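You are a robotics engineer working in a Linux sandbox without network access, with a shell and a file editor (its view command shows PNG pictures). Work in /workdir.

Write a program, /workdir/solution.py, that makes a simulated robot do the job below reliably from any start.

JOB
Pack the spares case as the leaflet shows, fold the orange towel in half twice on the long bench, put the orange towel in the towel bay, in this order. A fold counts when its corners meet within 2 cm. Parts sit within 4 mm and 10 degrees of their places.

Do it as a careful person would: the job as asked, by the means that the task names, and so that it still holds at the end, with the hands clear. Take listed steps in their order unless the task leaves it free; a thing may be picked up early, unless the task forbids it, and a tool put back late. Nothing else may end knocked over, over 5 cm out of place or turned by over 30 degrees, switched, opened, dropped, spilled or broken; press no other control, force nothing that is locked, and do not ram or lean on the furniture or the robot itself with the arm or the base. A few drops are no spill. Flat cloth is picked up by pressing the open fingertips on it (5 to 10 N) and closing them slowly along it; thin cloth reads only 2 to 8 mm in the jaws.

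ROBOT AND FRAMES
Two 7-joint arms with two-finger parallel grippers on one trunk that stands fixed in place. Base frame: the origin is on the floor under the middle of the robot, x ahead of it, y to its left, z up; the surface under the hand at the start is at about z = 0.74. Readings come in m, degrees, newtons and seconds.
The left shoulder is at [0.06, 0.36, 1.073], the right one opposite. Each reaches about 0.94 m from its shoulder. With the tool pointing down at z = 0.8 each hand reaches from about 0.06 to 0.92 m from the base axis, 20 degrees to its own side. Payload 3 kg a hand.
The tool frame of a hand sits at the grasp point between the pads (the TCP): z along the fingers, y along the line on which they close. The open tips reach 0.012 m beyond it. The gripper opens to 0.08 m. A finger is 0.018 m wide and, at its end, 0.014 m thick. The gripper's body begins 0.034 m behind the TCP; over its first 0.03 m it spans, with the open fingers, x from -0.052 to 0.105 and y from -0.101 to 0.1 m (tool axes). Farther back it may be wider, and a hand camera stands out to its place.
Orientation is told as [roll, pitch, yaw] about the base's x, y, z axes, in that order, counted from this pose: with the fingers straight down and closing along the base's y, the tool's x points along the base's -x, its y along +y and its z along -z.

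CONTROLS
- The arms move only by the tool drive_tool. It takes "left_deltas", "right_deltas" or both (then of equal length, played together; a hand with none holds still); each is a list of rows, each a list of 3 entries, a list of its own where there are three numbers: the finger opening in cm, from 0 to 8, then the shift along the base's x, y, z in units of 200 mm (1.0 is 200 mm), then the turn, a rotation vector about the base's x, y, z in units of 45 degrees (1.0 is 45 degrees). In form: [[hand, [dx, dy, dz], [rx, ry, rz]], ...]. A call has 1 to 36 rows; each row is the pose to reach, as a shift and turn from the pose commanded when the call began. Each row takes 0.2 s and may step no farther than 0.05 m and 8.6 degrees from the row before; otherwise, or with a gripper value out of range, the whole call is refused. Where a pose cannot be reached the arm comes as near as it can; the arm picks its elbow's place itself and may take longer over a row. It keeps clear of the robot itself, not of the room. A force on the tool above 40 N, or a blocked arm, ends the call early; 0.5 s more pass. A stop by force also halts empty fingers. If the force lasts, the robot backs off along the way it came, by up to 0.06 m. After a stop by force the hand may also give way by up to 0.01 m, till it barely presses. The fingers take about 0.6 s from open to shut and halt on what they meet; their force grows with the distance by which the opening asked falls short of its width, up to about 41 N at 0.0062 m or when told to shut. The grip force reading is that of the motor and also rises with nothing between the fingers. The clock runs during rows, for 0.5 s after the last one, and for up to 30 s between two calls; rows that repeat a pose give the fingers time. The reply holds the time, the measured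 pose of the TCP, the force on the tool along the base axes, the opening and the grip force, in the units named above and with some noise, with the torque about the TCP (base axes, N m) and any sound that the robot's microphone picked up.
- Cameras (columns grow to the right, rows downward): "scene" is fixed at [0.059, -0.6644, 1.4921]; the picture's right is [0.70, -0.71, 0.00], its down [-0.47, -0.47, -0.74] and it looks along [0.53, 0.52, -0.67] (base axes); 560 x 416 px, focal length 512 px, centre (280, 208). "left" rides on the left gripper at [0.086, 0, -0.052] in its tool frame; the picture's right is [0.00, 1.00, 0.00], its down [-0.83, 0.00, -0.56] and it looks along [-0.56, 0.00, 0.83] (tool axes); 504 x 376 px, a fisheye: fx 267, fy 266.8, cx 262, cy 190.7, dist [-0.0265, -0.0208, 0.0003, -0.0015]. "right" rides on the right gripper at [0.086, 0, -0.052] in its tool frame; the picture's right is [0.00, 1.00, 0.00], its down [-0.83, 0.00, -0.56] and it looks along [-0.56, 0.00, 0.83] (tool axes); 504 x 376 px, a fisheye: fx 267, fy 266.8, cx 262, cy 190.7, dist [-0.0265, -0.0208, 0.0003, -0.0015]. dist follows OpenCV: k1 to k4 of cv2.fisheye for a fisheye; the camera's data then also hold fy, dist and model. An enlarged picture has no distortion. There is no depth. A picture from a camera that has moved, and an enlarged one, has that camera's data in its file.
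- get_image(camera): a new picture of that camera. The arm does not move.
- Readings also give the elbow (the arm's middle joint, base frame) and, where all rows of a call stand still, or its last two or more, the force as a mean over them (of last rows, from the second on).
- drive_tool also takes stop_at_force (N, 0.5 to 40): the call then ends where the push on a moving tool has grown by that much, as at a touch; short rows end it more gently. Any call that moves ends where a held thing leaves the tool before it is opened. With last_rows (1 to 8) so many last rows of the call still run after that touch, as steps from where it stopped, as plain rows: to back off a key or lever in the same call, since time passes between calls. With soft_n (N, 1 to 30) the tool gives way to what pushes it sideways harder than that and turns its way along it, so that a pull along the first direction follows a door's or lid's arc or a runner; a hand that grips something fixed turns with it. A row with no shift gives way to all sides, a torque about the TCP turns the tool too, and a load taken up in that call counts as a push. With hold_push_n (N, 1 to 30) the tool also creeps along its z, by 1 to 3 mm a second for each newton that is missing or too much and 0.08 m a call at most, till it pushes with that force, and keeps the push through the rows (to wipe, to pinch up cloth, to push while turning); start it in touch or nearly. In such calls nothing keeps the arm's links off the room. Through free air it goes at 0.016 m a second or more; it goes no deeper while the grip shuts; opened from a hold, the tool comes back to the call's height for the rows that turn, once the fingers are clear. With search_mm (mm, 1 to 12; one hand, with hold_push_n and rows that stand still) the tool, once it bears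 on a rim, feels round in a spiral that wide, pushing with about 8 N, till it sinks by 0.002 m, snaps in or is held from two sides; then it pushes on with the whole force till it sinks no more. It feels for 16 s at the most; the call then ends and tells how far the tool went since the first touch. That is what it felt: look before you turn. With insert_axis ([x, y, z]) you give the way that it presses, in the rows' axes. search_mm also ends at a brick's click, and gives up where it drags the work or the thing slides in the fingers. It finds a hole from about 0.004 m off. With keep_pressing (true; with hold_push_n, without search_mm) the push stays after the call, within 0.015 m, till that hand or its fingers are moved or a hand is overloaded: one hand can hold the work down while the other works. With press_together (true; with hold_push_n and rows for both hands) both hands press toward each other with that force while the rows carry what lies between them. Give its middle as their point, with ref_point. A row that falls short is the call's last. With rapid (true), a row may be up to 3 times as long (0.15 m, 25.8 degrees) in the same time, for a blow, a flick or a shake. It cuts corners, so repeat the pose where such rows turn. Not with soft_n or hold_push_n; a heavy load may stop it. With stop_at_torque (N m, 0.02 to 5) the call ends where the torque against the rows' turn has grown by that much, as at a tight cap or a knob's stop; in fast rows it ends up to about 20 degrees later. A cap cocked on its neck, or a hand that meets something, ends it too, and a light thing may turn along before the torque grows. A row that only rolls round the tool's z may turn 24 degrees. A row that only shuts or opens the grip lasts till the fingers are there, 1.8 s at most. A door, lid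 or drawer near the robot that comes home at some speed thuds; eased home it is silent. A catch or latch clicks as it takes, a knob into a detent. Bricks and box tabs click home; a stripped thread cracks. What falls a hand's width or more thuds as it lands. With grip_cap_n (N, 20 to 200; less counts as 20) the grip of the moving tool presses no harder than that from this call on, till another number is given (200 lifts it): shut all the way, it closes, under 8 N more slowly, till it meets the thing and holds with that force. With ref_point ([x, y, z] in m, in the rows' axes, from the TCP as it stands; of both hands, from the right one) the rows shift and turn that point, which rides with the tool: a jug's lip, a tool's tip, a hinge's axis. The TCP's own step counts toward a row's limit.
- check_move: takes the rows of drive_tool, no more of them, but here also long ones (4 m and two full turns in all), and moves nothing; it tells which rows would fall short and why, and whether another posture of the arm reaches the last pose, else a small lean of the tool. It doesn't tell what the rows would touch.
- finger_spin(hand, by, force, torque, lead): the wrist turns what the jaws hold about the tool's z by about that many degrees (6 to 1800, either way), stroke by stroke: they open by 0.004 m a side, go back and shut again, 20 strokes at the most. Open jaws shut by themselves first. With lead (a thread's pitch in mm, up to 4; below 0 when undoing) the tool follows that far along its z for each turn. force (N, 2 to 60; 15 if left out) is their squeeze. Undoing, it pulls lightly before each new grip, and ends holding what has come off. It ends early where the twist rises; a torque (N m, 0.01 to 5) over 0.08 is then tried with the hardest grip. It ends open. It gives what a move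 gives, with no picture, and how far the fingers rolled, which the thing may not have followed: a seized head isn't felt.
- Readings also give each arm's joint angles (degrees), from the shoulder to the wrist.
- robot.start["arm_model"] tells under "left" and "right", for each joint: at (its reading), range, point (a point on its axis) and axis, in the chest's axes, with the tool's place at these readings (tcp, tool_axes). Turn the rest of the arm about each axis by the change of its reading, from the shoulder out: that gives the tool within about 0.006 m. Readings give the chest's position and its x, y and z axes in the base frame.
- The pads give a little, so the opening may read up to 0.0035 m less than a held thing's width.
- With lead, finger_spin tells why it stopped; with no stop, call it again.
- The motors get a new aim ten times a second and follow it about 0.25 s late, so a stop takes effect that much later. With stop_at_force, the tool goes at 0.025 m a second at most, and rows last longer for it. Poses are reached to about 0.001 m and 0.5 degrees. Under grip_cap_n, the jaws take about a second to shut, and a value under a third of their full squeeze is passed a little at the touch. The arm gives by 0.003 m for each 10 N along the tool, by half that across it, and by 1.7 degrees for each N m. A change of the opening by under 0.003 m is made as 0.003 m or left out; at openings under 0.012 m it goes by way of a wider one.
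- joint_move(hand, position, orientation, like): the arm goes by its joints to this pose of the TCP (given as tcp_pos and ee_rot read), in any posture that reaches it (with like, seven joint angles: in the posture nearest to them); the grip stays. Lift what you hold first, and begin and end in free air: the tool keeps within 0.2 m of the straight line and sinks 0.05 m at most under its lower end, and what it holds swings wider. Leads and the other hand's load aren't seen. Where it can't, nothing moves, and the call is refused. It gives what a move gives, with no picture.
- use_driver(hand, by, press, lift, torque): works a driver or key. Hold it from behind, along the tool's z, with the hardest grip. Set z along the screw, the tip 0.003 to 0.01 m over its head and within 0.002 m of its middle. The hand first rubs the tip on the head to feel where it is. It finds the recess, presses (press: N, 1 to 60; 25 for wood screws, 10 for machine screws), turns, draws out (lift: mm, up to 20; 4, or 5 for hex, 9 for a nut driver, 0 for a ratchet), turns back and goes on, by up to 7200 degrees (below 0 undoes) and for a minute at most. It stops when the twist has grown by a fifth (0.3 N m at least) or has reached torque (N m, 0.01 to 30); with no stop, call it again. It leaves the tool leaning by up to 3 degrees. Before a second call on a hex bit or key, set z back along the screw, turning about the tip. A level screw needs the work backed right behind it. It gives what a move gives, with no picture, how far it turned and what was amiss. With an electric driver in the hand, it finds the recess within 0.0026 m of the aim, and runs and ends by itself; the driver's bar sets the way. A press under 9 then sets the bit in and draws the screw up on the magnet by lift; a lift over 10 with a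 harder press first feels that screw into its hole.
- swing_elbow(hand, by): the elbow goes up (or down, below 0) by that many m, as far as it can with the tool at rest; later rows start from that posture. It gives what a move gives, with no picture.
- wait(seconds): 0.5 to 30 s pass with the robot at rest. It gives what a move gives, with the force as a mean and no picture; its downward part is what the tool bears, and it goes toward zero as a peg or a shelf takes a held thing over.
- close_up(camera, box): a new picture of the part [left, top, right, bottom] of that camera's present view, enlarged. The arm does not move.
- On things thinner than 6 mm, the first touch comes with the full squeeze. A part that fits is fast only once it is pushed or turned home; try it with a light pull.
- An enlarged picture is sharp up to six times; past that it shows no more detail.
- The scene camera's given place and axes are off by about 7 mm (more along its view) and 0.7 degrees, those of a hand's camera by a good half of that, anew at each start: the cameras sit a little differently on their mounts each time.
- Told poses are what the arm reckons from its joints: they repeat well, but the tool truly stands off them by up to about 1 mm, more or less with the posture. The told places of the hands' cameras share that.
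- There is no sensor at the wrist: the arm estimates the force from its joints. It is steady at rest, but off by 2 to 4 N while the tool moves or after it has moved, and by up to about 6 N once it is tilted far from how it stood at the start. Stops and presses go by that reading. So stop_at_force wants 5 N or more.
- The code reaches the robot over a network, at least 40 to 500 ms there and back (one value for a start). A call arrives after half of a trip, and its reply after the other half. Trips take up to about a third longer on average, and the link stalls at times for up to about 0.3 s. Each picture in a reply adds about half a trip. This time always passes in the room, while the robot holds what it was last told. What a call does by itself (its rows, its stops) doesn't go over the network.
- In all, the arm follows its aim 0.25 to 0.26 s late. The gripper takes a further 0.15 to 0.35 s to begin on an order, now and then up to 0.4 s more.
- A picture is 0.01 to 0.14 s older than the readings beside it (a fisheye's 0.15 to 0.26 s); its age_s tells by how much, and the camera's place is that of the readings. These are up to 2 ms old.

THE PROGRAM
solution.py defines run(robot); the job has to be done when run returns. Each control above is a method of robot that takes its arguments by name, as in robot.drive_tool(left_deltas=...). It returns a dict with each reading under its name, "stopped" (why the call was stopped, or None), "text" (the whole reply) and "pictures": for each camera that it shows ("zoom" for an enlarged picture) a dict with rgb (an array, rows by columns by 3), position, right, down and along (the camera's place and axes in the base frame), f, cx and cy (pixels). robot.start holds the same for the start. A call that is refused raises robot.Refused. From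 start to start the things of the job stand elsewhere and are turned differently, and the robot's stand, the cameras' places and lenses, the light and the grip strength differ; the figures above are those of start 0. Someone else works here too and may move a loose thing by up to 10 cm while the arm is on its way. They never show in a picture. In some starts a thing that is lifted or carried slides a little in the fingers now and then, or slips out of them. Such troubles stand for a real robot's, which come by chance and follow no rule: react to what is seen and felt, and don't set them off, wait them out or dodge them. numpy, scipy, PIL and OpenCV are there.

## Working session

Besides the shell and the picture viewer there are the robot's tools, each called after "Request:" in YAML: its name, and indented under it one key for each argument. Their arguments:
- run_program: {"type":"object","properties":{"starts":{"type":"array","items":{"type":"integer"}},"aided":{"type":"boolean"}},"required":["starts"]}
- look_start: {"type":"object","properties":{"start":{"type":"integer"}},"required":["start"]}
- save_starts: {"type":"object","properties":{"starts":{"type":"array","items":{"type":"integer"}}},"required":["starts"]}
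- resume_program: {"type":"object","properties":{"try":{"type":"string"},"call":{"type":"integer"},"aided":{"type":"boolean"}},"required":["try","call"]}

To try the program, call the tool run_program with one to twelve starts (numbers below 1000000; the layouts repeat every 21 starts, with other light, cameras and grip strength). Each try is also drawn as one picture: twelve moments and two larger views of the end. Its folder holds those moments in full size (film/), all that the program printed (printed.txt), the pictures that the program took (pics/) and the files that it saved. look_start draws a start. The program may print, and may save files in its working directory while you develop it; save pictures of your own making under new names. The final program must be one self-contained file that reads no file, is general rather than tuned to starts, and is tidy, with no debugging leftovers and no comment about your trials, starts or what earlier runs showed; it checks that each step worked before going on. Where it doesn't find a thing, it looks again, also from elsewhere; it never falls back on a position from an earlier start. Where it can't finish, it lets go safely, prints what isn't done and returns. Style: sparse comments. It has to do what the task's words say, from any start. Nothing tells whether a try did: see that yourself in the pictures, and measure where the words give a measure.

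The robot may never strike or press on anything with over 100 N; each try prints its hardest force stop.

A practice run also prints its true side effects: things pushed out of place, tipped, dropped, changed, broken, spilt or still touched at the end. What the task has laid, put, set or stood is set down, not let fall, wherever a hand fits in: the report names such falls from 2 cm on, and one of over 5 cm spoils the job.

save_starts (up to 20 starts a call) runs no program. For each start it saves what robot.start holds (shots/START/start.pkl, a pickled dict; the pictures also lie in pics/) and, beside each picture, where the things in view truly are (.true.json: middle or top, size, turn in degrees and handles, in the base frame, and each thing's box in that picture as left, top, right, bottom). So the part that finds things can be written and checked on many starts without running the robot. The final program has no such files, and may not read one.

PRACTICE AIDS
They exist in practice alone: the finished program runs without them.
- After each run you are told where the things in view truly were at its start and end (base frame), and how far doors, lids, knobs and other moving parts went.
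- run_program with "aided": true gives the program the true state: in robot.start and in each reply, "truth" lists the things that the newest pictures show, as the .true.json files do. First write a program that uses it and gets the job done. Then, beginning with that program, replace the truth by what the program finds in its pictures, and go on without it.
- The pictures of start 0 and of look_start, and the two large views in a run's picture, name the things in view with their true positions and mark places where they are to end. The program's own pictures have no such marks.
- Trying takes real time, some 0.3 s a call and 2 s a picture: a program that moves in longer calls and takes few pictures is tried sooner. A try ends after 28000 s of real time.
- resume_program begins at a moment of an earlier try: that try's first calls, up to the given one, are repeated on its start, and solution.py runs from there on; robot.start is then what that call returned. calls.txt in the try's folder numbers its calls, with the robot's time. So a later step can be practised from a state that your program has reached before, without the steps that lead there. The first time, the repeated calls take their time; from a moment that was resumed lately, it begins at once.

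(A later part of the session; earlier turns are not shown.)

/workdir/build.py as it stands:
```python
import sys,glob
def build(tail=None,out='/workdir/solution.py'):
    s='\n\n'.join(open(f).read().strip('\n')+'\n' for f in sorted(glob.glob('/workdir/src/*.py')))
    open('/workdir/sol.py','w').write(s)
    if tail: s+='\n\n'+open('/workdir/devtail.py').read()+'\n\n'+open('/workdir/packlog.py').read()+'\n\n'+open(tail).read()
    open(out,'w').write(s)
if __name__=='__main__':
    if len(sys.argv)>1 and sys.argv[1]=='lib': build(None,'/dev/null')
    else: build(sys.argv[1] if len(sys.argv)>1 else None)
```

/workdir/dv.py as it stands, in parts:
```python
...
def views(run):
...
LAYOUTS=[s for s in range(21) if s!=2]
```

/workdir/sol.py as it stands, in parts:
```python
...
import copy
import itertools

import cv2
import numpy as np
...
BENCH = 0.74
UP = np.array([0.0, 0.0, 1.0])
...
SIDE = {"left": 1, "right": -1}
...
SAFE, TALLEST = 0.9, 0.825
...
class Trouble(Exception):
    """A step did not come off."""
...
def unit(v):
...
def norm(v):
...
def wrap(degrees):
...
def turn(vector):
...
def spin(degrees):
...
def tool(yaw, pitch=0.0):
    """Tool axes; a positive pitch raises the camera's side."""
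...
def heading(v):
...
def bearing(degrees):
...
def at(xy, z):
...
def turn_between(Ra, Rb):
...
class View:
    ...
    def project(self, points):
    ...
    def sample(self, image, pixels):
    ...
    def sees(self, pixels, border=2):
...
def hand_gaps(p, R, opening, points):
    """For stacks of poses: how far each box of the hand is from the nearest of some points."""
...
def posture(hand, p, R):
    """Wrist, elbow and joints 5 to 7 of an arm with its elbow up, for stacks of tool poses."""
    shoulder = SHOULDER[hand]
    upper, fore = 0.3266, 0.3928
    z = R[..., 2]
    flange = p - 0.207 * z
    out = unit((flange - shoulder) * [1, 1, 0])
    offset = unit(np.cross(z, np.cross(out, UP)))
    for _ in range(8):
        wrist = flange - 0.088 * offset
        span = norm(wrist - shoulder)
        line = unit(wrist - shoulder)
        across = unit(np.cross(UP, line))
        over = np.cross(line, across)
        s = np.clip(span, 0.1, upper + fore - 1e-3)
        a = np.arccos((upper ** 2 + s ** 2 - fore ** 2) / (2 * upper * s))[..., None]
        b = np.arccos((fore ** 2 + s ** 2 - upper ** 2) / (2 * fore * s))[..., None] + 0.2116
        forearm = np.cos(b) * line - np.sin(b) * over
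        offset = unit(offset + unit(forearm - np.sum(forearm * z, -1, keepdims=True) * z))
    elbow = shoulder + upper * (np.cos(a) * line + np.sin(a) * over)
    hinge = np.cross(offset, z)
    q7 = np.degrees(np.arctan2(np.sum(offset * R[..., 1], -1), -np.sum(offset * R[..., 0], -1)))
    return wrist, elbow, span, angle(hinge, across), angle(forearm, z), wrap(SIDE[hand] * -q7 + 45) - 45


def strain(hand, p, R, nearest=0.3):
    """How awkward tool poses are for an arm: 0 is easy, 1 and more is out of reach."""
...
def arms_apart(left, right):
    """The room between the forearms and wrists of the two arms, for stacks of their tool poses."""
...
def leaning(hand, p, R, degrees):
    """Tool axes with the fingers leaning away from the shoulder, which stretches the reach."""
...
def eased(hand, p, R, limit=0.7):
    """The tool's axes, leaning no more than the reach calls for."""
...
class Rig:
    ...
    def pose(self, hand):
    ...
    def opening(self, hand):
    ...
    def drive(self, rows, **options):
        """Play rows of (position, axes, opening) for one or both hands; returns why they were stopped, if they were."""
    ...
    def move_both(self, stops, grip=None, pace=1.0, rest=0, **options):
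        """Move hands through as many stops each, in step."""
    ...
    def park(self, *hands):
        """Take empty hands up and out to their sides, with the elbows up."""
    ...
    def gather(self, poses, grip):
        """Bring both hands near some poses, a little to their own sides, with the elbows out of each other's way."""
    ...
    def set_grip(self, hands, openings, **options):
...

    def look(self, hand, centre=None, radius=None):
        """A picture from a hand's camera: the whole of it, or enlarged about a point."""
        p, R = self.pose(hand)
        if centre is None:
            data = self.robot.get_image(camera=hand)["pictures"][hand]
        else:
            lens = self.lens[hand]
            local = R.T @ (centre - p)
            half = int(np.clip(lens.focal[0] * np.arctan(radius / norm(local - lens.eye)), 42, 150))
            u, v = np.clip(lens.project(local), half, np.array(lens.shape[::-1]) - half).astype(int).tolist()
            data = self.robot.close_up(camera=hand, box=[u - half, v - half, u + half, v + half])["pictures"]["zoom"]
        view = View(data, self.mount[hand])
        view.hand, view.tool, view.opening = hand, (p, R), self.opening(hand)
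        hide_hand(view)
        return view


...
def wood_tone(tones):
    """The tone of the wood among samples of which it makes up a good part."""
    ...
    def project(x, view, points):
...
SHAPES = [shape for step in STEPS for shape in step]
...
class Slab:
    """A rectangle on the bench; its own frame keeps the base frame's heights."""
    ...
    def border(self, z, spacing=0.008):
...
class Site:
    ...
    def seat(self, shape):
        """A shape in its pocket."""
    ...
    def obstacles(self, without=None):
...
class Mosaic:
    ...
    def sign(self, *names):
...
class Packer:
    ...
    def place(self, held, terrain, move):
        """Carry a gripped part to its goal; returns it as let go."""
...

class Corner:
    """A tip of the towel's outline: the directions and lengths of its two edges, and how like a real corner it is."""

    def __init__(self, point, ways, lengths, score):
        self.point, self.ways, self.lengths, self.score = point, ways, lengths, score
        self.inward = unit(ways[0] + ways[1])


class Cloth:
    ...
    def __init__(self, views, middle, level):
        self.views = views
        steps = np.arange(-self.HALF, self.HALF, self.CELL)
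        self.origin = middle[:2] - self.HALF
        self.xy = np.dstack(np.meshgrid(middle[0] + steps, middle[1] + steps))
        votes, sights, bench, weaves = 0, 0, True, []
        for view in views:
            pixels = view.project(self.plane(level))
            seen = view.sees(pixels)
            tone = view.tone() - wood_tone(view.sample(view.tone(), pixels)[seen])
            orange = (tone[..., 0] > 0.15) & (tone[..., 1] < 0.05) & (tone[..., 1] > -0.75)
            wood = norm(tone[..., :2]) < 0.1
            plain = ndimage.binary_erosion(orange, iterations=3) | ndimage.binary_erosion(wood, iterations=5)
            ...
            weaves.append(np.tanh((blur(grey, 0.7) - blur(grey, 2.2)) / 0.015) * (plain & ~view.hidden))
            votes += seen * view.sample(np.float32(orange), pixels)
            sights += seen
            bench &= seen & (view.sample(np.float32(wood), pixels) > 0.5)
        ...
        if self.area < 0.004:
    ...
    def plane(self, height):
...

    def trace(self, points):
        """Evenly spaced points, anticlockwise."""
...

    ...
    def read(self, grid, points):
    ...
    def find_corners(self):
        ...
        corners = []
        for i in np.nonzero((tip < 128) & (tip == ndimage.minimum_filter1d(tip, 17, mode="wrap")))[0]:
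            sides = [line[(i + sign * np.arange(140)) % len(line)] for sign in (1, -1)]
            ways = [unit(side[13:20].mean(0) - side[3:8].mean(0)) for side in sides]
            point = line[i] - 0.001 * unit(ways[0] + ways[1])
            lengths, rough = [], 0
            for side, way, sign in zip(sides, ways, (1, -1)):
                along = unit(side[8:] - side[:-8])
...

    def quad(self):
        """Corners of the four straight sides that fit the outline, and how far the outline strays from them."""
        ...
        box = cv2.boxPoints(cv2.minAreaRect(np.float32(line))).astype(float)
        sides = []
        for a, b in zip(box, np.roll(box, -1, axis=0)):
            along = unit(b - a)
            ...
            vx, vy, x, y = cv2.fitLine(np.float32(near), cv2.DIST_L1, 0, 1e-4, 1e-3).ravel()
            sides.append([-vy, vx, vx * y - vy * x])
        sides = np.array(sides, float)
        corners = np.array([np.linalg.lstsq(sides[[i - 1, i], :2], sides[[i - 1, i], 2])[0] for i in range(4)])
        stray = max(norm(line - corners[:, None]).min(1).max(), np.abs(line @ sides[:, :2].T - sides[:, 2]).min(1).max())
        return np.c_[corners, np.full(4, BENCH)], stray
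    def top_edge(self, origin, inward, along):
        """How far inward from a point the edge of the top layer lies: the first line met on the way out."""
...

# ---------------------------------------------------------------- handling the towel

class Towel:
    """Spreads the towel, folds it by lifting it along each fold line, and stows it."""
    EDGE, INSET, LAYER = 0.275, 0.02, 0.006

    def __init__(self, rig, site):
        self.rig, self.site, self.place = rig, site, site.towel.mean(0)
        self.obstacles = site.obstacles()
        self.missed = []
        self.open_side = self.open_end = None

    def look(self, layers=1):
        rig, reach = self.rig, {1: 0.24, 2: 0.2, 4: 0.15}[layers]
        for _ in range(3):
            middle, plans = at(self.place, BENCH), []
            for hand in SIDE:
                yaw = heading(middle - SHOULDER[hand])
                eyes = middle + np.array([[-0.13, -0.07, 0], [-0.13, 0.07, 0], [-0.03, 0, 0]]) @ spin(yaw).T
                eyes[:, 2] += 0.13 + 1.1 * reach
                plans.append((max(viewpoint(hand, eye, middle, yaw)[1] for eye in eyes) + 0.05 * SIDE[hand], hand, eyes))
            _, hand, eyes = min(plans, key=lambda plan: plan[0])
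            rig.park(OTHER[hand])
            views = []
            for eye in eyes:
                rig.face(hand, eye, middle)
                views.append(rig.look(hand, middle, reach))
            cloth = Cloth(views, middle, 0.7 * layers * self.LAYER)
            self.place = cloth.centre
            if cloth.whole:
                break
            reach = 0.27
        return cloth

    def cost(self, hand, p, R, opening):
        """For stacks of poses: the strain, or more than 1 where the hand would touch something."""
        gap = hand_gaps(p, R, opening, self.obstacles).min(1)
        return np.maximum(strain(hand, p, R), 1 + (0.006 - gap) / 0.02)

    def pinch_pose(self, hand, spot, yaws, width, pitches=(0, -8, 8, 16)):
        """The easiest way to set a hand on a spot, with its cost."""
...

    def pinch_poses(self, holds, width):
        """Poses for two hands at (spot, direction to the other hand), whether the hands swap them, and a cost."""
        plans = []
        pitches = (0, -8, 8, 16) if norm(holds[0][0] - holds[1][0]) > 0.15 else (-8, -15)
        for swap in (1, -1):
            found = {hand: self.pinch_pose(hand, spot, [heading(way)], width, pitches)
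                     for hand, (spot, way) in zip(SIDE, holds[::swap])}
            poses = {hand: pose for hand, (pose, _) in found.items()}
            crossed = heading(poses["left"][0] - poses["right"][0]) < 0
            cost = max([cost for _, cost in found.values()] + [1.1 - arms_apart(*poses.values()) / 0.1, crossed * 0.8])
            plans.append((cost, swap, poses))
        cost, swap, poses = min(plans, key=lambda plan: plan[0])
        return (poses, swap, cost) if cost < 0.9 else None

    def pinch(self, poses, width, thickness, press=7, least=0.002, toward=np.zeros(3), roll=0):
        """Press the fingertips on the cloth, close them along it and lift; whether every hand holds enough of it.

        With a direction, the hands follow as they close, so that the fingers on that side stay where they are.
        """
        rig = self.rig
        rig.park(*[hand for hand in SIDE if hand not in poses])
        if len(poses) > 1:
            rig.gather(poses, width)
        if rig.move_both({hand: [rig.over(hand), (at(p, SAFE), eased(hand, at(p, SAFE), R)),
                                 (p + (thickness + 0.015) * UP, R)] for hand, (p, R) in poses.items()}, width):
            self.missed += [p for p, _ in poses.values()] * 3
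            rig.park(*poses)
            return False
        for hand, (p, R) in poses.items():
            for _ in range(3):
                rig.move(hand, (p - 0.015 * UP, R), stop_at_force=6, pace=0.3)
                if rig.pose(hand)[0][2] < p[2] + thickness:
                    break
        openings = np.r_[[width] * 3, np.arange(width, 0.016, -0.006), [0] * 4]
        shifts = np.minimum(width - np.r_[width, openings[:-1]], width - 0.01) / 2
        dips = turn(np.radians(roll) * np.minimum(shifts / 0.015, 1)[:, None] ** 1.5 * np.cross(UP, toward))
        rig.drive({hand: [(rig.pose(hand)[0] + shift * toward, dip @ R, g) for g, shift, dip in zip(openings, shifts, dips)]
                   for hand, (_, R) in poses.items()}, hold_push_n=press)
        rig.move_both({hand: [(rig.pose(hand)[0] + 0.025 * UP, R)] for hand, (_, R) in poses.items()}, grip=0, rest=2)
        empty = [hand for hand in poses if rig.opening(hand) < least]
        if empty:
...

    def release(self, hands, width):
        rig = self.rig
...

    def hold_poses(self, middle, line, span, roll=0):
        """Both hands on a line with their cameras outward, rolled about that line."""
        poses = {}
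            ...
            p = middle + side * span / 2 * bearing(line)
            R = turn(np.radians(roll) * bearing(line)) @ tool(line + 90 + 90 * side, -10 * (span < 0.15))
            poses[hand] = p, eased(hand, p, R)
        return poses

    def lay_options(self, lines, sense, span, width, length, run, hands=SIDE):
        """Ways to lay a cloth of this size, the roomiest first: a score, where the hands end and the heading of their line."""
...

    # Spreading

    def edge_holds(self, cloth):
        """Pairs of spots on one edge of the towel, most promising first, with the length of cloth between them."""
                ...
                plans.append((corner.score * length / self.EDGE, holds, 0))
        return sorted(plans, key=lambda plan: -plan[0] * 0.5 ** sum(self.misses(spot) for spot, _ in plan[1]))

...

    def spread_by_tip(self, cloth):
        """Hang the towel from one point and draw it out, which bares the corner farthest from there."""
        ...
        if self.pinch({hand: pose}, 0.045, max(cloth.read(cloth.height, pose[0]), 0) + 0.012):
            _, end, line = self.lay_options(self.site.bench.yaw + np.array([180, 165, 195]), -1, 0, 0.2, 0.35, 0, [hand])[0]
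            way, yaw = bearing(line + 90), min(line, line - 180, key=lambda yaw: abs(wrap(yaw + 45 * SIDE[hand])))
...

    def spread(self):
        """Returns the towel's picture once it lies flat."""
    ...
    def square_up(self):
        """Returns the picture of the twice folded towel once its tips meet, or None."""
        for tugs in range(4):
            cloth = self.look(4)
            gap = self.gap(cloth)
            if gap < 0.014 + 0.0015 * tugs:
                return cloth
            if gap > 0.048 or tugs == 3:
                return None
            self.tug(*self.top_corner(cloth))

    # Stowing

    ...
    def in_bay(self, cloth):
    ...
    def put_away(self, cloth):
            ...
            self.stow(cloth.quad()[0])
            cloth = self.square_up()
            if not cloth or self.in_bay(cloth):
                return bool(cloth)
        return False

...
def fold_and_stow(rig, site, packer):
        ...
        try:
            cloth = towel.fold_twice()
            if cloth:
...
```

View /workdir/tmp/o.png

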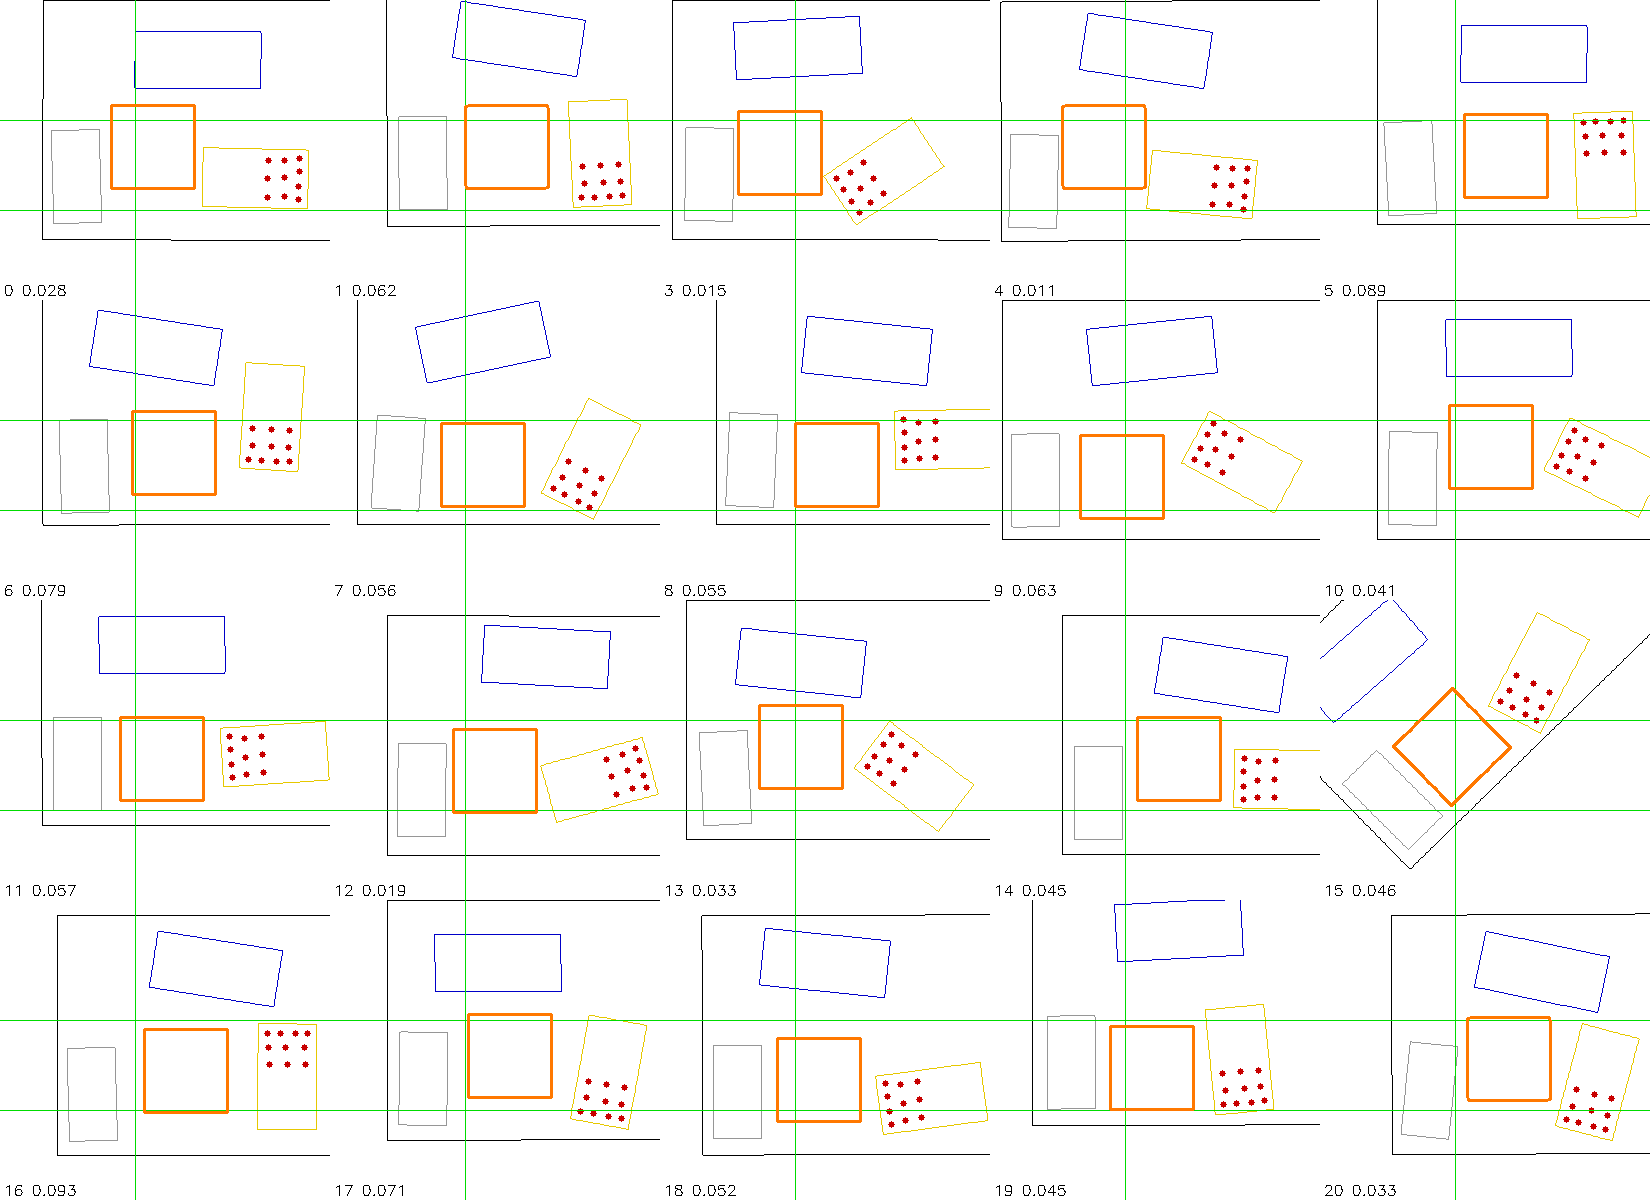

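```bash
cd /workdir && python3 - <<'EOF'
import re
s=open('src/70_towel.py').read()
head='''# ---------------------------------------------------------------- handling the towel

class Nip(NamedTuple):
    """How an edge is gathered into the jaws, and how far beyond them it falls when they open."""
    opening: float
    inset: float
    roll: float
    dip: float
    press: float
    least: float
    height: float
    throw: float

    def arc(self, edge, goal, way, R, roll):
        """Tool poses: open on the edge, shut, seven on the way over, and open again."""
        t = np.linspace(0, 1, 7)[:, None]
        spot = at(edge + self.inset * way, BENCH + 0.018)
        shut = spot + (self.opening / 2 - 0.005) * way
        start, end = shut + 0.012 * way + 0.027 * UP, at(goal - self.throw * way, BENCH + self.height)
        over = start + (0.3 - 0.3 * np.cos(np.pi * t) + 0.4 * t) * (end - start) + 0.062 * np.sin(np.pi * t) * UP
        rolls = np.r_[self.roll, self.roll + self.dip, np.linspace(self.roll, roll, 7), roll]
        return (np.r_[[spot, shut], over, [end + 0.019 * way + 0.0105 * UP]],
                turn(np.radians(rolls)[:, None] * np.cross(UP, way)) @ R)


ONE_LAYER = Nip(opening=0.05, inset=0.022, roll=-3, dip=-5, press=8, least=0.002, height=0.036, throw=0.039)
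TWO_LAYERS = Nip(opening=0.06, inset=0.025, roll=-8, dip=-11, press=12, least=0.0055, height=0.044, throw=0.0345)


class Towel:
    """Spreads the towel, folds it twice and stows it.

    In the second fold the outer layer has the longer way round, by LAG. The first fold is made askew by half
    of that, so that the four tips end up as close together as they can.
    """
    EDGE, INSET, LAYER, LAG = 0.275, 0.02, 0.006, 0.022

    def __init__(self, rig, site):
        self.rig, self.site, self.place = rig, site, site.towel.mean(0)
        self.obstacles = site.obstacles()
        self.missed = []
        self.open_side = self.open_end = None
        self.home, self.line = self.find_home()

'''
a=s.index('    def look(self'); b=s.index('    def pinch_poses'); part1=s[a:b]
pinch='''    def pinch_poses(self, holds, width):
        """Poses for two hands at (spot, direction to the other hand) and whether the hands swap them, or None."""
        swap = 1 if holds[0][0][1] > holds[1][0][1] else -1
        chord = swap * (holds[0][0] - holds[1][0])
        pitches = (0, -8, 8, 16) if norm(chord) > 0.15 else (-8, -15)
        found = [self.pinch_pose(hand, spot, [heading(way)], width, pitches)
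                 for hand, (spot, way) in zip(SIDE, holds[::swap])]
        poses, costs = zip(*found)
        if max(costs) < 0.9 and arms_apart(*poses) > 0.045 and abs(heading(chord) - 90) < 56 and norm(chord) > 0.12:
            return dict(zip(SIDE, poses)), swap
        return None

    def approach(self, poses, width, *heights):
        """Bring open hands down over their poses; whether they got there."""
        rig = self.rig
        rig.park(*[hand for hand in SIDE if hand not in poses])
        if len(poses) > 1:
            rig.gather(poses, width)
        stops = {hand: [rig.over(hand), (at(p, SAFE), eased(hand, at(p, SAFE), R))] + [(p + z * UP, R) for z in heights]
                 for hand, (p, R) in poses.items()}
        stopped = rig.move_both(stops, width)
        if stopped:
            self.missed += [p for p, _ in poses.values()] * 3
            rig.park(*poses)
        return not stopped

    def lift(self, poses, width, least, by):
        """Lift the shut hands a little; unless each holds enough cloth, put it down again. Whether they hold it."""
        rig = self.rig
        starts = {hand: (rig.pose(hand)[0], R) for hand, (_, R) in poses.items()}
        rig.move_both({hand: [(p + by, R)] for hand, (p, R) in starts.items()}, grip=0, rest=2)
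        empty = [hand for hand in poses if rig.opening(hand) < least]
        if empty:
            self.missed += [poses[hand][0] for hand in empty]
            rig.move_both({hand: [(p + self.LAYER * UP, R)] for hand, (p, R) in starts.items()})
            self.release(poses, width)
        return not empty

    def pinch(self, poses, width, thickness, press=7, least=0.002):
        """Press the fingertips on the cloth, close them along it and lift; whether every hand holds it."""
        rig = self.rig
        if not self.approach(poses, width, thickness + 0.015):
            return False
        for hand, (p, R) in poses.items():
            for _ in range(3):
                rig.move(hand, (p - 0.015 * UP, R), stop_at_force=6, pace=0.3)
                if rig.pose(hand)[0][2] < p[2] + thickness:
                    break
        rig.set_grip(poses, np.r_[[width] * 3, np.arange(width, 0.016, -0.006), [0] * 4], hold_push_n=press)
        return self.lift(poses, width, least, 0.025 * UP)

'''
a=s.index('    def release('); b=s.index('    def lay_options'); part2=s[a:b]
lay='''    def lay_end(self, sense, span, width, length, run, hands=SIDE):
        """Where the hands end, and the heading of their line, to lay a cloth of this size near its folding place."""
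        spots, options = self.site.spots(), []
        shape = np.array([[x, y, 0] for x in np.linspace(-length - run, 0.025, 7)
                          for y in np.linspace(-width / 2, width / 2, 7)])
        slack = np.clip(-shape[:, 0] - length, 0, None) * 0.6
        for line in self.line + np.array([0, -12, 12]):
            way, load, apart = bearing(line - 90 * sense), 0, 1
            room = (self.site.room(spots[:, None] + shape @ spin(heading(way)).T) + slack).min(1)
            for back, rise, leans in ((0, 0.02, [0]), (length + run, length, [-12, 0, 20])):
                poses = {hand: (spots + rise * UP + SIDE[hand] * span / 2 * bearing(line) - back * way,
                                tool(line + 90 + 90 * SIDE[hand])) for hand in hands}
                for hand, (p, R) in poses.items():
                    load = np.maximum(load, np.min([strain(hand, p, leaning(hand, p, R, by)) for by in leans], axis=0))
                if span > 0.16:
                    apart = np.minimum(apart, arms_apart(*poses.values()))
            astray = norm(spots - (length / 2 - 0.01) * way - self.home) + 0.002 * abs(line - self.line)
            score = (np.minimum(room, 0.01) - 0.3 * np.maximum(load - 0.8, 0) - 25 * np.maximum(0.06 - apart, 0) ** 2
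                     - 0.25 * astray)
            for i in np.argsort(-score)[:30]:
                poses = self.hold_poses(spots[i] + 0.022 * UP, line, span)
                cost = max(self.cost(hand, poses[hand][0][None], poses[hand][1][None], 0.04)[0] for hand in hands)
                options.append((score[i] - (cost > 1), spots[i], line))
        return max(options, key=lambda option: option[0])[1:]

    def lay(self, sense, span):
        """Lift the cloth between both hands and draw it out on the bench, sideways to their line."""
        rig, drop, run = self.rig, 0.245, 0.05
        end, line = self.lay_end(sense, span, self.EDGE, drop, run)
        left, right = (rig.pose(hand)[0] for hand in SIDE)
        middle, line0, span0 = (left + right) / 2, heading(left - right), norm(left - right)
        way, top = bearing(line - 90 * sense), BENCH + drop + 0.045

        def through(stops, **options):
            poses = [self.hold_poses(*stop) for stop in stops]
            return rig.move_both({hand: [pose[hand] for pose in poses] for hand in SIDE}, **options)

        start, lifted = at(end - (drop + run) * way, top), at(middle, BENCH + 0.205)
        stops = [(at(lifted + t * (start - lifted), top), line0 + t * (line - line0), span0) for t in np.linspace(0.2, 1, 5)]
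        if not through([(lifted, line0, span0)] + stops, rest=2) and span > span0 + 0.004:
            through([(start, line, max(span - 0.015, span0)), (start, line, span)], stop_at_force=9, pace=0.4)
        span = norm(rig.pose("left")[0] - rig.pose("right")[0])
        stops = [(at(end - back * way, BENCH + height), line, span) for back, height in
                 ((0.295, 0.265), (0.245, 0.2), (0.167, 0.167), (-0.012, 0.042), (0, 0.022))]
        if through(stops, rest=2) and through(stops[-2:]):
            rig.move_both({hand: [(at(rig.pose(hand)[0], BENCH + 0.022), rig.pose(hand)[1])] for hand in SIDE},
                          stop_at_force=8)
        self.release(SIDE, 0.045)
        self.place = end - drop / 2 * way

'''
a=s.index('    # Spreading'); b=s.index('        return sorted(plans, key=lambda plan: -plan[0] * 0.5'); part3=s[a:b]
spread='''        plans = [(promise * 0.5 ** sum(self.misses(spot) for spot, _ in holds), holds, span)
                 for promise, holds, span in plans]
        return [plan[1:] for plan in sorted(plans, key=lambda plan: -plan[0]) if plan[0] > 0.12]

    def misses(self, spot):
        return sum(norm((spot - other)[:2]) < 0.015 for other in self.missed)

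    def spread_by_edge(self, cloth):
        """Hang the towel from two spots on an edge and draw it out; whether there were such spots."""
        for holds, span in self.edge_holds(cloth):
            plan = self.pinch_poses(holds, 0.04)
            if plan:
                (poses, swap), spots = plan, [spot for spot, _ in holds]
                if self.pinch(poses, 0.04, max(cloth.read(cloth.height, spots).max(), 0) + 0.002):
                    self.lay(-swap, max(span, norm(spots[0] - spots[1])))
                return True
        return False

'''
a=s.index('    def spread_by_tip'); b=s.index('    def spread(self)'); part4=s[a:b]
part4=part4.replace("_, end, line = self.lay_options(self.site.bench.yaw + np.array([180, 165, 195]), -1, 0, 0.2, 0.35, 0, [hand])[0]","end, line = self.lay_end(-1, 0, 0.2, 0.35, 0, [hand])")
fold='''    def draw_out(self, cloth, tips=None):
        """One step toward a flat towel; by some tips, if these are known."""
        if tips is not None:
            for corner in cloth.corners:
                corner.score = float(norm(tips - corner.point).min() < 0.03)
        if not self.spread_by_edge(cloth):
            self.spread_by_tip(cloth)

    def spread(self):
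        """Returns the plan of the folds, once the towel lies flat where there is room for them."""
        for _ in range(16):
            cloth = self.look()
            corners, stray = cloth.quad()
            if stray < 0.012 and sides(corners).min() > 0.94 * self.EDGE:
                cost, plan = self.plan_folds(corners)
                if cost < 1.05 and self.site.room(corners).min() > -0.01:
                    return plan
            self.draw_out(cloth)
        raise Trouble("the towel does not come to lie flat")

    # Folding

    def best_arc(self, hand, nip, edge, goal, way, cameras):
        """The cost and the poses of the easiest way for a hand to turn an edge over."""
        options = list(itertools.product(cameras, (0, -12), (30, 22)))
        p, R = map(np.array, zip(*[nip.arc(edge, goal, way, tool(heading(-camera), pitch), roll)
                                   for camera, pitch, roll in options]))
        # A straight wrist can bend on a little the other way.
        load = np.minimum(strain(hand, p, R), 0.1 + strain(hand, p, leaning(hand, p, R, -20))).max(1)
        low = [0, 1, 2, -2, -1]
        gap = [hand_gaps(ps[low], Rs[low], nip.opening, self.obstacles).min() for ps, Rs in zip(p, R)]
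        cost = np.maximum(load, 1 + (0.005 - np.array(gap)) / 0.03)
        rank = np.maximum(cost, 0.6) + [0.004 * -pitch + 0.02 * (30 - roll) for _, pitch, roll in options]
        best = np.argmin(rank + (cost > 1))
        return max(cost[best], min(rank[best], 1)), (p[best], R[best])

    def first_fold(self, tips, goals, open_end):
        """The cost and the arcs of laying an edge on the opposite one; both are given from left to right."""
        way = unit((goals - tips).sum(0))
        left, costs, arcs = np.cross(UP, way) * np.sign(way[0]), [], {}
        for (hand, side), tip, goal in zip(SIDE.items(), tips, goals):
            inset = -0.03 * side * left
            cost, arcs[hand] = self.best_arc(hand, ONE_LAYER, tip + inset, goal + inset + self.LAG / 2 * open_end,
                                             way, [side * left])
            costs.append(cost)
        return max(*costs, 1.3 - arms_apart(*arcs.values()).min() / 0.1), arcs

    def second_fold(self, tip, goal, open_side):
        """The cost and the arc of laying one end of the strip on the other, given the corners on its open side."""
        way = unit(goal - tip)
        across = np.cross(UP, way) * np.sign(np.cross(UP, way) @ open_side)
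        plans = [(*self.best_arc(hand, TWO_LAYERS, tip - 0.06 * across, goal - 0.06 * across - self.LAG / 2 * way,
                                 way, [across, -across]), hand) for hand in SIDE]
        cost, arc, hand = min(plans, key=lambda plan: plan[0])
        return cost, {hand: arc}

    def plan_folds(self, corners):
        """The cost of the best way to fold the flat towel; its first arcs, the tips that stay, and the open end."""
        plans = []
        for k in range(4):
            goals, tips = np.roll(corners, k, axis=0)[[[0, 1], [3, 2]]]
            if goals[0, 1] < goals[1, 1]:
                goals, tips = goals[::-1], tips[::-1]
            if abs(heading(goals[0] - goals[1]) - 90) < 56:
                for stay, move in (goals, goals[::-1]):
                    open_end = unit(stay - move)
                    first, arcs = self.first_fold(tips, goals, open_end)
                    second, _ = self.second_fold(move, stay + self.LAG / 2 * open_end, goals[0] - tips[0])
                    plans.append((max(first, second) + 0.05 * min(first, second), (arcs, np.array([stay, move]))))
        return min(plans, key=lambda plan: plan[0])

    def find_home(self):
        """The best place for the flat towel, and the heading of its edges from right to left."""
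        spots, options = self.site.spots(0.012), []
        for line in wrap(self.site.bench.yaw + np.array([180, 170, 190, 160, 200])):
            square = Slab([0, 0], line, [self.EDGE / 2] * 2)
            room = self.site.room(spots[:, None] + square.border(0, 0.03)).min(1)
            cost = 12 * np.maximum(0.035 - room, 0) + 3 * np.abs(spots[:, 0] - 0.54) + 0.003 * abs(line - 90)
            for i in np.argsort(cost + 0.5 * np.abs(spots[:, 1]))[:40:4]:
                corners = spots[i] + self.EDGE / np.sqrt(2) * np.array([bearing(line + 45 + 90 * k) for k in range(4)])
                options.append((cost[i], spots[i], line, corners))
        options = sorted(options, key=lambda option: option[0])[:24]
        return min(options, key=lambda option: 0.6 * option[0] + self.plan_folds(option[3])[0])[1:3]

    def turn_over(self, nip, arcs):
        """Gather an edge into the jaws, carry it over and let it fall forward; whether the jaws got hold of it."""
        rig = self.rig
        poses = {hand: (p[0], R[0]) for hand, (p, R) in arcs.items()}
        if not self.approach(poses, nip.opening, 0.03, 0.012):
            return False
        # The hands follow as they close, so that the inner fingers stay where they are.
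        openings = np.r_[[nip.opening] * 6, np.arange(nip.opening, 0.016, -0.006), [0] * 4]
        shares = np.minimum((nip.opening - np.r_[nip.opening, openings[:-1]]) / (nip.opening - 0.01), 1)
        rig.drive({hand: [(p[0] + 0.006 * UP + t * (p[1] - p[0]),
                           turn(min(1.25 * t, 1) ** 1.5 * turn_between(R[0], R[1])) @ R[0], g)
                          for t, g in zip(shares, openings)] for hand, (p, R) in arcs.items()}, hold_push_n=nip.press)
        if not self.lift(poses, nip.opening, nip.least, np.mean([p[2] - p[1] for p, _ in arcs.values()], axis=0)):
            return False
        rig.move_both({hand: list(zip(p[3:-1], R[3:-1])) for hand, (p, R) in arcs.items()}, rest=1)
        openings = np.r_[np.linspace(0.014, 0.05, 5), 0.05, 0.05]
        shares = np.r_[0, (openings[:-1] - 0.008) / 0.042]
        rig.drive({hand: [(p[-2] + t * (p[-1] - p[-2]), R[-1], g) for t, g in zip(shares, openings)]
                   for hand, (p, R) in arcs.items()})
        rig.move_both({hand: [(p[-1] + 0.07 * UP, R[-1])] for hand, (p, R) in arcs.items()})
        return True

    def strip_tips(self, cloth, lower):
        """The corners on the strip's open side, and how far its upper tips lie off the lower ones; or None."""
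        corners, stray = cloth.quad()
        lengths = np.sort(sides(corners))
        if stray > 0.014 or lengths[2] < 0.93 * self.EDGE or lengths[0] < 0.12 or lengths[1] > 0.155:
            return None
        ends = corners[norm(corners - lower[:, None]).argmin(1)]
        askew = norm(ends[0] - ends[1]) - norm(lower[0] - lower[1])
        beyond = [max((end - tip) @ self.open_side, 0)
                  - cloth.top_edge(end + 0.012 * along + 2 * self.LAYER * UP, -self.open_side, along)
                  for end, tip, along in zip(ends, lower, (-self.open_end, self.open_end))]
        return ends, askew * self.open_end + np.outer(beyond, self.open_side)

    def top_tip(self, cloth):
        """The corner of the twice folded towel where its tips lie, and the topmost tip; or None."""
        corners, stray = cloth.quad()
        if stray > 0.016 or sides(corners).min() < 0.115 or sides(corners).max() > 0.17:
            return None
        k = np.argmax(corners @ (self.open_side + self.open_end))
        back, across = sorted(unit(corners[[k - 1, k - 3]] - corners[k]), key=lambda way: way @ self.open_end)
        top = corners[k] + 4 * self.LAYER * UP
        short = cloth.top_edge(top + 0.006 * across, back, across)
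        return corners[k], corners[k] + short * back + cloth.top_edge(top + short * back, across, back) * across

    def spread_of(self, lower, top, offsets):
        """The widest gap between the four tips, from the lowest, the topmost and the offsets of the first fold."""
        tips = np.array([lower, lower + offsets[0], top, top + self.LAG * self.open_end - offsets[1]
                         + 2 * (offsets[1] @ self.open_side) * self.open_side])
        return norm(tips - tips[:, None]).max()

    def fold_twice(self, tolerance):
        """Returns the picture of the folded towel, or None if the folds did not come off."""
        arcs, lower = self.spread()
        self.open_end = unit(lower[0] - lower[1])
        self.open_side = np.cross(UP, self.open_end) * np.sign(np.cross(UP, self.open_end) @ (lower[0] - self.place))
        if not self.turn_over(ONE_LAYER, arcs):
            return None
        self.place = lower.mean(0) - self.EDGE / 4 * self.open_side
        for _ in range(3):
            cloth = self.look(2)
            found = self.strip_tips(cloth, lower)
            if not found or norm(found[1]).max() > tolerance:
                return self.draw_out(cloth, lower)
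            ends, offsets = found
            cost, arcs = self.second_fold(*ends[::-1], self.open_side)
            if cost < 1.1 and self.turn_over(TWO_LAYERS, arcs):
                break
        self.place = ends[0] - self.EDGE / 4 * (self.open_side + self.open_end)
        cloth = self.look(4)
        found = self.top_tip(cloth)
        if not found or self.spread_of(lower[0], found[1], offsets) > tolerance:
            return self.draw_out(cloth, ends[:1])
        return cloth

'''
stow=s[s.index('    # Stowing'):]
stow=stow.replace('''            cloth = self.square_up()
            if not cloth or self.in_bay(cloth):
                return bool(cloth)
''','''            cloth = self.look(4)
            found = self.top_tip(cloth)
            if not found or norm(found[1] - found[0]) > 0.021:
                return False
            if self.in_bay(cloth):
                return True
''')
part2=part2.replace('''    def hold_poses(self, middle, line, span, roll=0):
        """Both hands on a line with their cameras outward, rolled about that line."""''','''    def hold_poses(self, middle, line, span):
        """Both hands on a line, with their cameras outward."""''').replace('''            R = turn(np.radians(roll) * bearing(line)) @ tool(line + 90 + 90 * side, -10 * (span < 0.15))
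            poses[hand] = p, eased(hand, p, R)''','''            poses[hand] = p, eased(hand, p, tool(line + 90 + 90 * side, -10 * (span < 0.15)))''')
open('src/70_towel.py','w').write(head+part1+pinch+part2+lay+part3+spread+part4+fold+stow)

c=open('src/60_cloth.py').read()
c=c.replace('''class Corner:''','''def sides(corners):
    return norm(corners - np.roll(corners, 1, axis=0))


class Corner:''',1)
c=c.replace('''        votes, sights, bench, weaves = 0, 0, True, []
        for view in views:
            pixels = view.project(self.plane(level))
            seen = view.sees(pixels)
            tone = view.tone() - wood_tone(view.sample(view.tone(), pixels)[seen])
''','''        votes, sights, bench, kinds, weaves = 0, 0, True, [], []
        for view in views:
            pixels = view.project(self.plane(level))
            tone = view.tone() - wood_tone(view.sample(view.tone(), pixels)[view.sees(pixels)])
''')
c=c.replace('''            votes += seen * view.sample(np.float32(orange), pixels)
''','''            kinds.append((orange, wood))
        self.align(views, weaves, level)
        for view, (orange, wood) in zip(views, kinds):
            pixels = view.project(self.plane(level))
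            seen = view.sees(pixels)
            votes += seen * view.sample(np.float32(orange), pixels)
''')
c=c.replace('''    def trace(self''','''    def align(self, views, weaves, level):
        """Shift the cameras a little, so that the weave moves only along the lines between them."""
        layers = [np.float32(view.sample(weave, view.project(self.plane(level)))) for view, weave in zip(views, weaves)]
        rows, errors = np.zeros((3, 3, 3)), []
        for row, (i, j) in zip(rows, itertools.combinations(range(3), 2)):
            match = cv2.matchTemplate(layers[i], layers[j][16:-16, 16:-16], cv2.TM_CCORR)
            match = cv2.resize(match, None, fx=5, fy=5, interpolation=cv2.INTER_CUBIC)
            shift = at((np.array(cv2.minMaxLoc(match)[3]) - 82) / 5 * self.CELL, 0)
            row[j] = unit(np.cross(UP, views[j].eye - views[i].eye))
            row[i] = -row[j]
            errors.append(shift @ row[j])
        if np.abs(errors).max() < 0.007:
            for view, shift in zip(views, np.linalg.lstsq(rows.reshape(3, 9), errors)[0].reshape(3, 3)):
                view.eye = view.eye + shift

    def trace(self''')
c=c.replace('''        sides = []
        for a, b in zip(box''','''        lines = []
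        for a, b in zip(box''').replace('''            sides.append([-vy, vx, vx * y - vy * x])
        sides = np.array(sides, float)
        corners = np.array([np.linalg.lstsq(sides[[i - 1, i], :2], sides[[i - 1, i], 2])[0] for i in range(4)])
        stray = max(norm(line - corners[:, None]).min(1).max(), np.abs(line @ sides[:, :2].T - sides[:, 2]).min(1).max())''','''            lines.append([-vy, vx, vx * y - vy * x])
        lines = np.array(lines, float)
        corners = np.array([np.linalg.lstsq(lines[[i - 1, i], :2], lines[[i - 1, i], 2])[0] for i in range(4)])
        stray = max(norm(line - corners[:, None]).min(1).max(), np.abs(line @ lines[:, :2].T - lines[:, 2]).min(1).max())''')
c=c.replace("sides = [line[(i + sign","edges = [line[(i + sign").replace("ways = [unit(side[13:20].mean(0) - side[3:8].mean(0)) for side in sides]","ways = [unit(side[13:20].mean(0) - side[3:8].mean(0)) for side in edges]").replace("for side, way, sign in zip(sides, ways, (1, -1)):","for side, way in zip(edges, ways):")
open('src/60_cloth.py','w').write(c)
k=open('src/00_core.py').read()
k=k.replace("import itertools\n","import itertools\nfrom typing import NamedTuple\n",1); open('src/00_core.py','w').write(k)
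j=open('src/90_job.py').read()
j=j.replace("for _ in range(8):","for attempt in range(8):").replace("towel.fold_twice()","towel.fold_twice(0.017 + 0.001 * attempt)"); open('src/90_job.py','w').write(j)
EOF
python3 build.py lib; grep -n "sides" sol.py | head -20
cat > tmp/fp3.py <<'EOF'
import sys,time; sys.path.insert(0,'/workdir')
from dv import *
from sol import *
for s in LAYOUTS:
    run,site,M=pickle.load(open('/workdir/tmp/sites.pkl','rb'))[s]
    site.parts={sh:site.seat(sh) for sh in SHAPES}; site.towel=np.zeros((1,3)); t=time.time(); tw=Towel(None,site); t=time.time()-t
    sq=lambda c,l: c+.275/2**.5*np.array([bearing(l+45+90*k) for k in range(4)])
    c,(arcs,low)=tw.plan_folds(sq(tw.home,tw.line)); rng=np.random.default_rng(0)
    J=[tw.plan_folds(sq(tw.home+at(rng.normal(0,.012,2),0),tw.line+rng.normal(0,4)))[0] for _ in range(8)]
    ends=[tw.lay_end(k,.235,.275,.245,.05) for k in (1,-1)]
    print(s,'%.1fs'%t,tw.home[:2].round(2),round(tw.line),'room %.3f'%site.room(Slab(tw.home,tw.line,(.1375,.1375)).border(0)).min(),'cost %.2f'%c,'way',round(heading(low.mean(0)-tw.home)),'end',round(heading(low[0]-low[1])),'jit',np.round(np.sort(J),2)[[0,4,6,7]],'lay off',[(np.round((e-.1125*bearing(l-90*k)-tw.home)[:2]*1000).astype(int).tolist(),round(l-tw.line)) for (e,l),k in zip(ends,(1,-1))],flush=True)
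EOF
python3 tmp/fp3.py
```

```text
369:        """Take empty hands up and out to their sides, with the elbows up."""
401:        """Bring both hands near some poses, a little to their own sides, with the elbows out of each other's way."""
1102:    """Enlarged pictures of some targets from three sides of a point."""
1465:def find_holds(shape, pitches, asides):
1468:        [0] if shape.round else [0, 90], pitches, np.arange(0.008, shape.height + 0.009, 0.002) - shape.height / 2, asides))).T
1565:    def holds_for(postures, pitches, asides):
1566:        holds = find_holds(shape, pitches, asides)
1923:def sides(corners):
2040:        """Corners of the four straight sides that fit the outline, and how far the outline strays from them."""
2341:            if stray < 0.012 and sides(corners).min() > 0.94 * self.EDGE:
2437:        lengths = np.sort(sides(corners))
2450:        if stray > 0.016 or sides(corners).min() < 0.115 or sides(corners).max() > 0.17:Traceback (most recent call last):
  File "/workdir/tmp/fp3.py", line 6, in <module>
    site.parts={sh:site.seat(sh) for sh in SHAPES}; site.towel=np.zeros((1,3)); t=time.time(); tw=Towel(None,site); t=time.time()-t
                                                                                                  ~~~~~^^^^^^^^^^^
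  File "/workdir/sol.py", line 2113, in __init__
    self.home, self.line = self.find_home()
                           ~~~~~~~~~~~~~~^^
  File "/workdir/sol.py", line 2410, in find_home
    return min(options, key=lambda option: 0.6 * option[0] + self.plan_folds(option[3])[0])[1:3]
           ~~~^^^^^^^^^^^^^^^^^^^^^^^^^^^^^^^^^^^^^^^^^^^^^^^^^^^^^^^^^^^^^^^^^^^^^^^^^^^^^
  File "/workdir/sol.py", line 2410, in <lambda>
    return min(options, key=lambda option: 0.6 * option[0] + self.plan_folds(option[3])[0])[1:3]
                                                             ~~~~~~~~~~~~~~~^^^^^^^^^^^
  File "/workdir/sol.py", line 2394, in plan_folds
    first, arcs = self.first_fold(tips, goals, open_end)
                  ~~~~~~~~~~~~~~~^^^^^^^^^^^^^^^^^^^^^^^
  File "/workdir/sol.py", line 2370, in first_fold
    cost, arcs[hand] = self.best_arc(hand, ONE_LAYER, tip + inset, goal + inset + self.LAG / 2 * open_end,
                       ~~~~~~~~~~~~~^^^^^^^^^^^^^^^^^^^^^^^^^^^^^^^^^^^^^^^^^^^^^^^^^^^^^^^^^^^^^^^^^^^^^^
                                     way, [side * left])
                                     ^^^^^^^^^^^^^^^^^^^
  File "/workdir/sol.py", line 2356, in best_arc
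    load = np.minimum(strain(hand, p, R), 0.1 + strain(hand, p, leaning(hand, p, R, -20))).max(1)
                                                                ~~~~~~~^^^^^^^^^^^^^^^^^
  File "/workdir/sol.py", line 264, in leaning
    return turn(np.radians(degrees) * axis) @ R
           ~~~~^^^^^^^^^^^^^^^^^^^^^^^^^^^^
  File "/workdir/sol.py", line 45, in turn
    return Rotation.from_rotvec(vector).as_matrix()
           ~~~~~~~~~~~~~~~~~~~~^^^^^^^^
  File "scipy/spatial/transform/_rotation.pyx", line 1280, in scipy.spatial.transform._rotation.Rotation.from_rotvec
ValueError: Expected `rot_vec` to have shape (3,) or (N, 3), got (4, 10, 3)
```

```bash
cd /workdir && python3 - <<'EOF'
k=open('src/00_core.py').read()
k=k.replace('''    return Rotation.from_rotvec(vector).as_matrix()
''','''    return Rotation.from_rotvec(np.reshape(vector, (-1, 3))).as_matrix().reshape(*np.shape(vector), 3)
'''); open('src/00_core.py','w').write(k)
EOF
python3 build.py lib; python3 tmp/fp3.py
```

```text
0 3.0s [ 0.54 -0.05] 100 room 0.012 cost 0.70 way 10 end -80 jit [0.73 0.88 0.92 1.03] lay off [([-6, -7], 0), ([6, 1], 0)]
1 3.6s [ 0.54 -0.12] 100 room 0.025 cost 0.65 way 10 end 100 jit [0.66 0.71 0.71 0.76] lay off [([9, 4], 0), ([6, -1], 0)]
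3 3.5s [0.54 0.06] 90 room 0.010 cost 0.70 way 0 end 90 jit [0.68 0.71 0.8  0.96] lay off [([8, -6], 0), ([-8, -6], 0)]
4 3.2s [0.55 0.08] 90 room 0.003 cost 0.85 way 0 end -90 jit [0.84 1.03 1.04 1.24] lay off [([-4, -1], 0), ([-5, 1], 0)]
5 3.4s [ 0.55 -0.12] 100 room 0.041 cost 0.68 way 10 end 100 jit [0.66 0.7  0.74 0.79] lay off [([-3, 5], 0), ([-6, -2], 0)]
6 3.6s [ 0.54 -0.11] 100 room 0.031 cost 0.63 way 10 end 100 jit [0.63 0.63 0.68 0.72] lay off [([9, 7], 0), ([6, 2], 0)]
7 3.5s [ 0.54 -0.04] 90 room 0.037 cost 0.68 way 0 end -90 jit [0.65 0.68 0.7  0.75] lay off [([-7, 0], 0), ([7, 0], 0)]
8 3.7s [ 0.55 -0.11] 90 room 0.033 cost 0.73 way -180 end 90 jit [0.63 0.78 0.8  0.88] lay off [([11, -3], 0), ([-5, -3], 0)]
9 3.7s [ 0.54 -0.  ] 90 room 0.047 cost 0.63 way -180 end 90 jit [0.63 0.63 0.63 0.63] lay off [([-7, -6], 0), ([7, -6], 0)]
10 3.6s [ 0.55 -0.11] 90 room 0.034 cost 0.73 way -180 end 90 jit [0.63 0.79 0.88 0.92] lay off [([11, -3], 0), ([-5, -3], 0)]
11 3.5s [ 0.54 -0.06] 90 room 0.037 cost 0.69 way -180 end 90 jit [0.63 0.77 0.89 0.94] lay off [([-7, -6], 0), ([7, -6], 0)]
12 3.0s [ 0.54 -0.1 ] 100 room 0.009 cost 0.63 way 10 end 100 jit [0.63 0.63 0.68 0.75] lay off [([9, -4], 0), ([6, 4], 0)]
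13 3.6s [ 0.54 -0.03] 90 room 0.032 cost 0.65 way 180 end 90 jit [0.63 0.63 0.77 0.91] lay off [([-7, 3], 0), ([7, 3], 0)]
14 3.5s [ 0.54 -0.15] 90 room 0.019 cost 0.89 way 0 end 90 jit [0.76 0.98 1.03 1.05] lay off [([23, 3], 0), ([22, 3], 0)]
15 6.8s [0.62 0.01] 114 room 0.020 cost 1.05 way -156 end 114 jit [0.97 1.14 1.2  1.22] lay off [([-6, -4], 0), ([-12, -2], 0)]
16 3.5s [ 0.52 -0.11] 90 room 0.035 cost 0.68 way 0 end 90 jit [0.68 0.72 0.79 0.81] lay off [([32, 12], 0), ([31, -3], 0)]
17 3.6s [ 0.54 -0.14] 100 room 0.036 cost 0.68 way 10 end 100 jit [0.63 0.76 0.79 0.94] lay off [([9, 1], 0), ([6, -4], 0)]
18 3.7s [ 0.52 -0.08] 90 room 0.049 cost 0.63 way 0 end 90 jit [0.63 0.63 0.68 0.73] lay off [([17, 6], 0), ([16, 6], 0)]
19 3.6s [ 0.54 -0.08] 80 room 0.016 cost 0.68 way 170 end 80 jit [0.63 0.79 0.86 0.92] lay off [([-6, -5], 0), ([6, 2], 0)]
20 3.4s [ 0.54 -0.17] 90 room 0.024 cost 0.99 way 0 end 90 jit [0.95 1.01 1.2  1.21] lay off [([10, -12], 12), ([22, -2], 0)]
```

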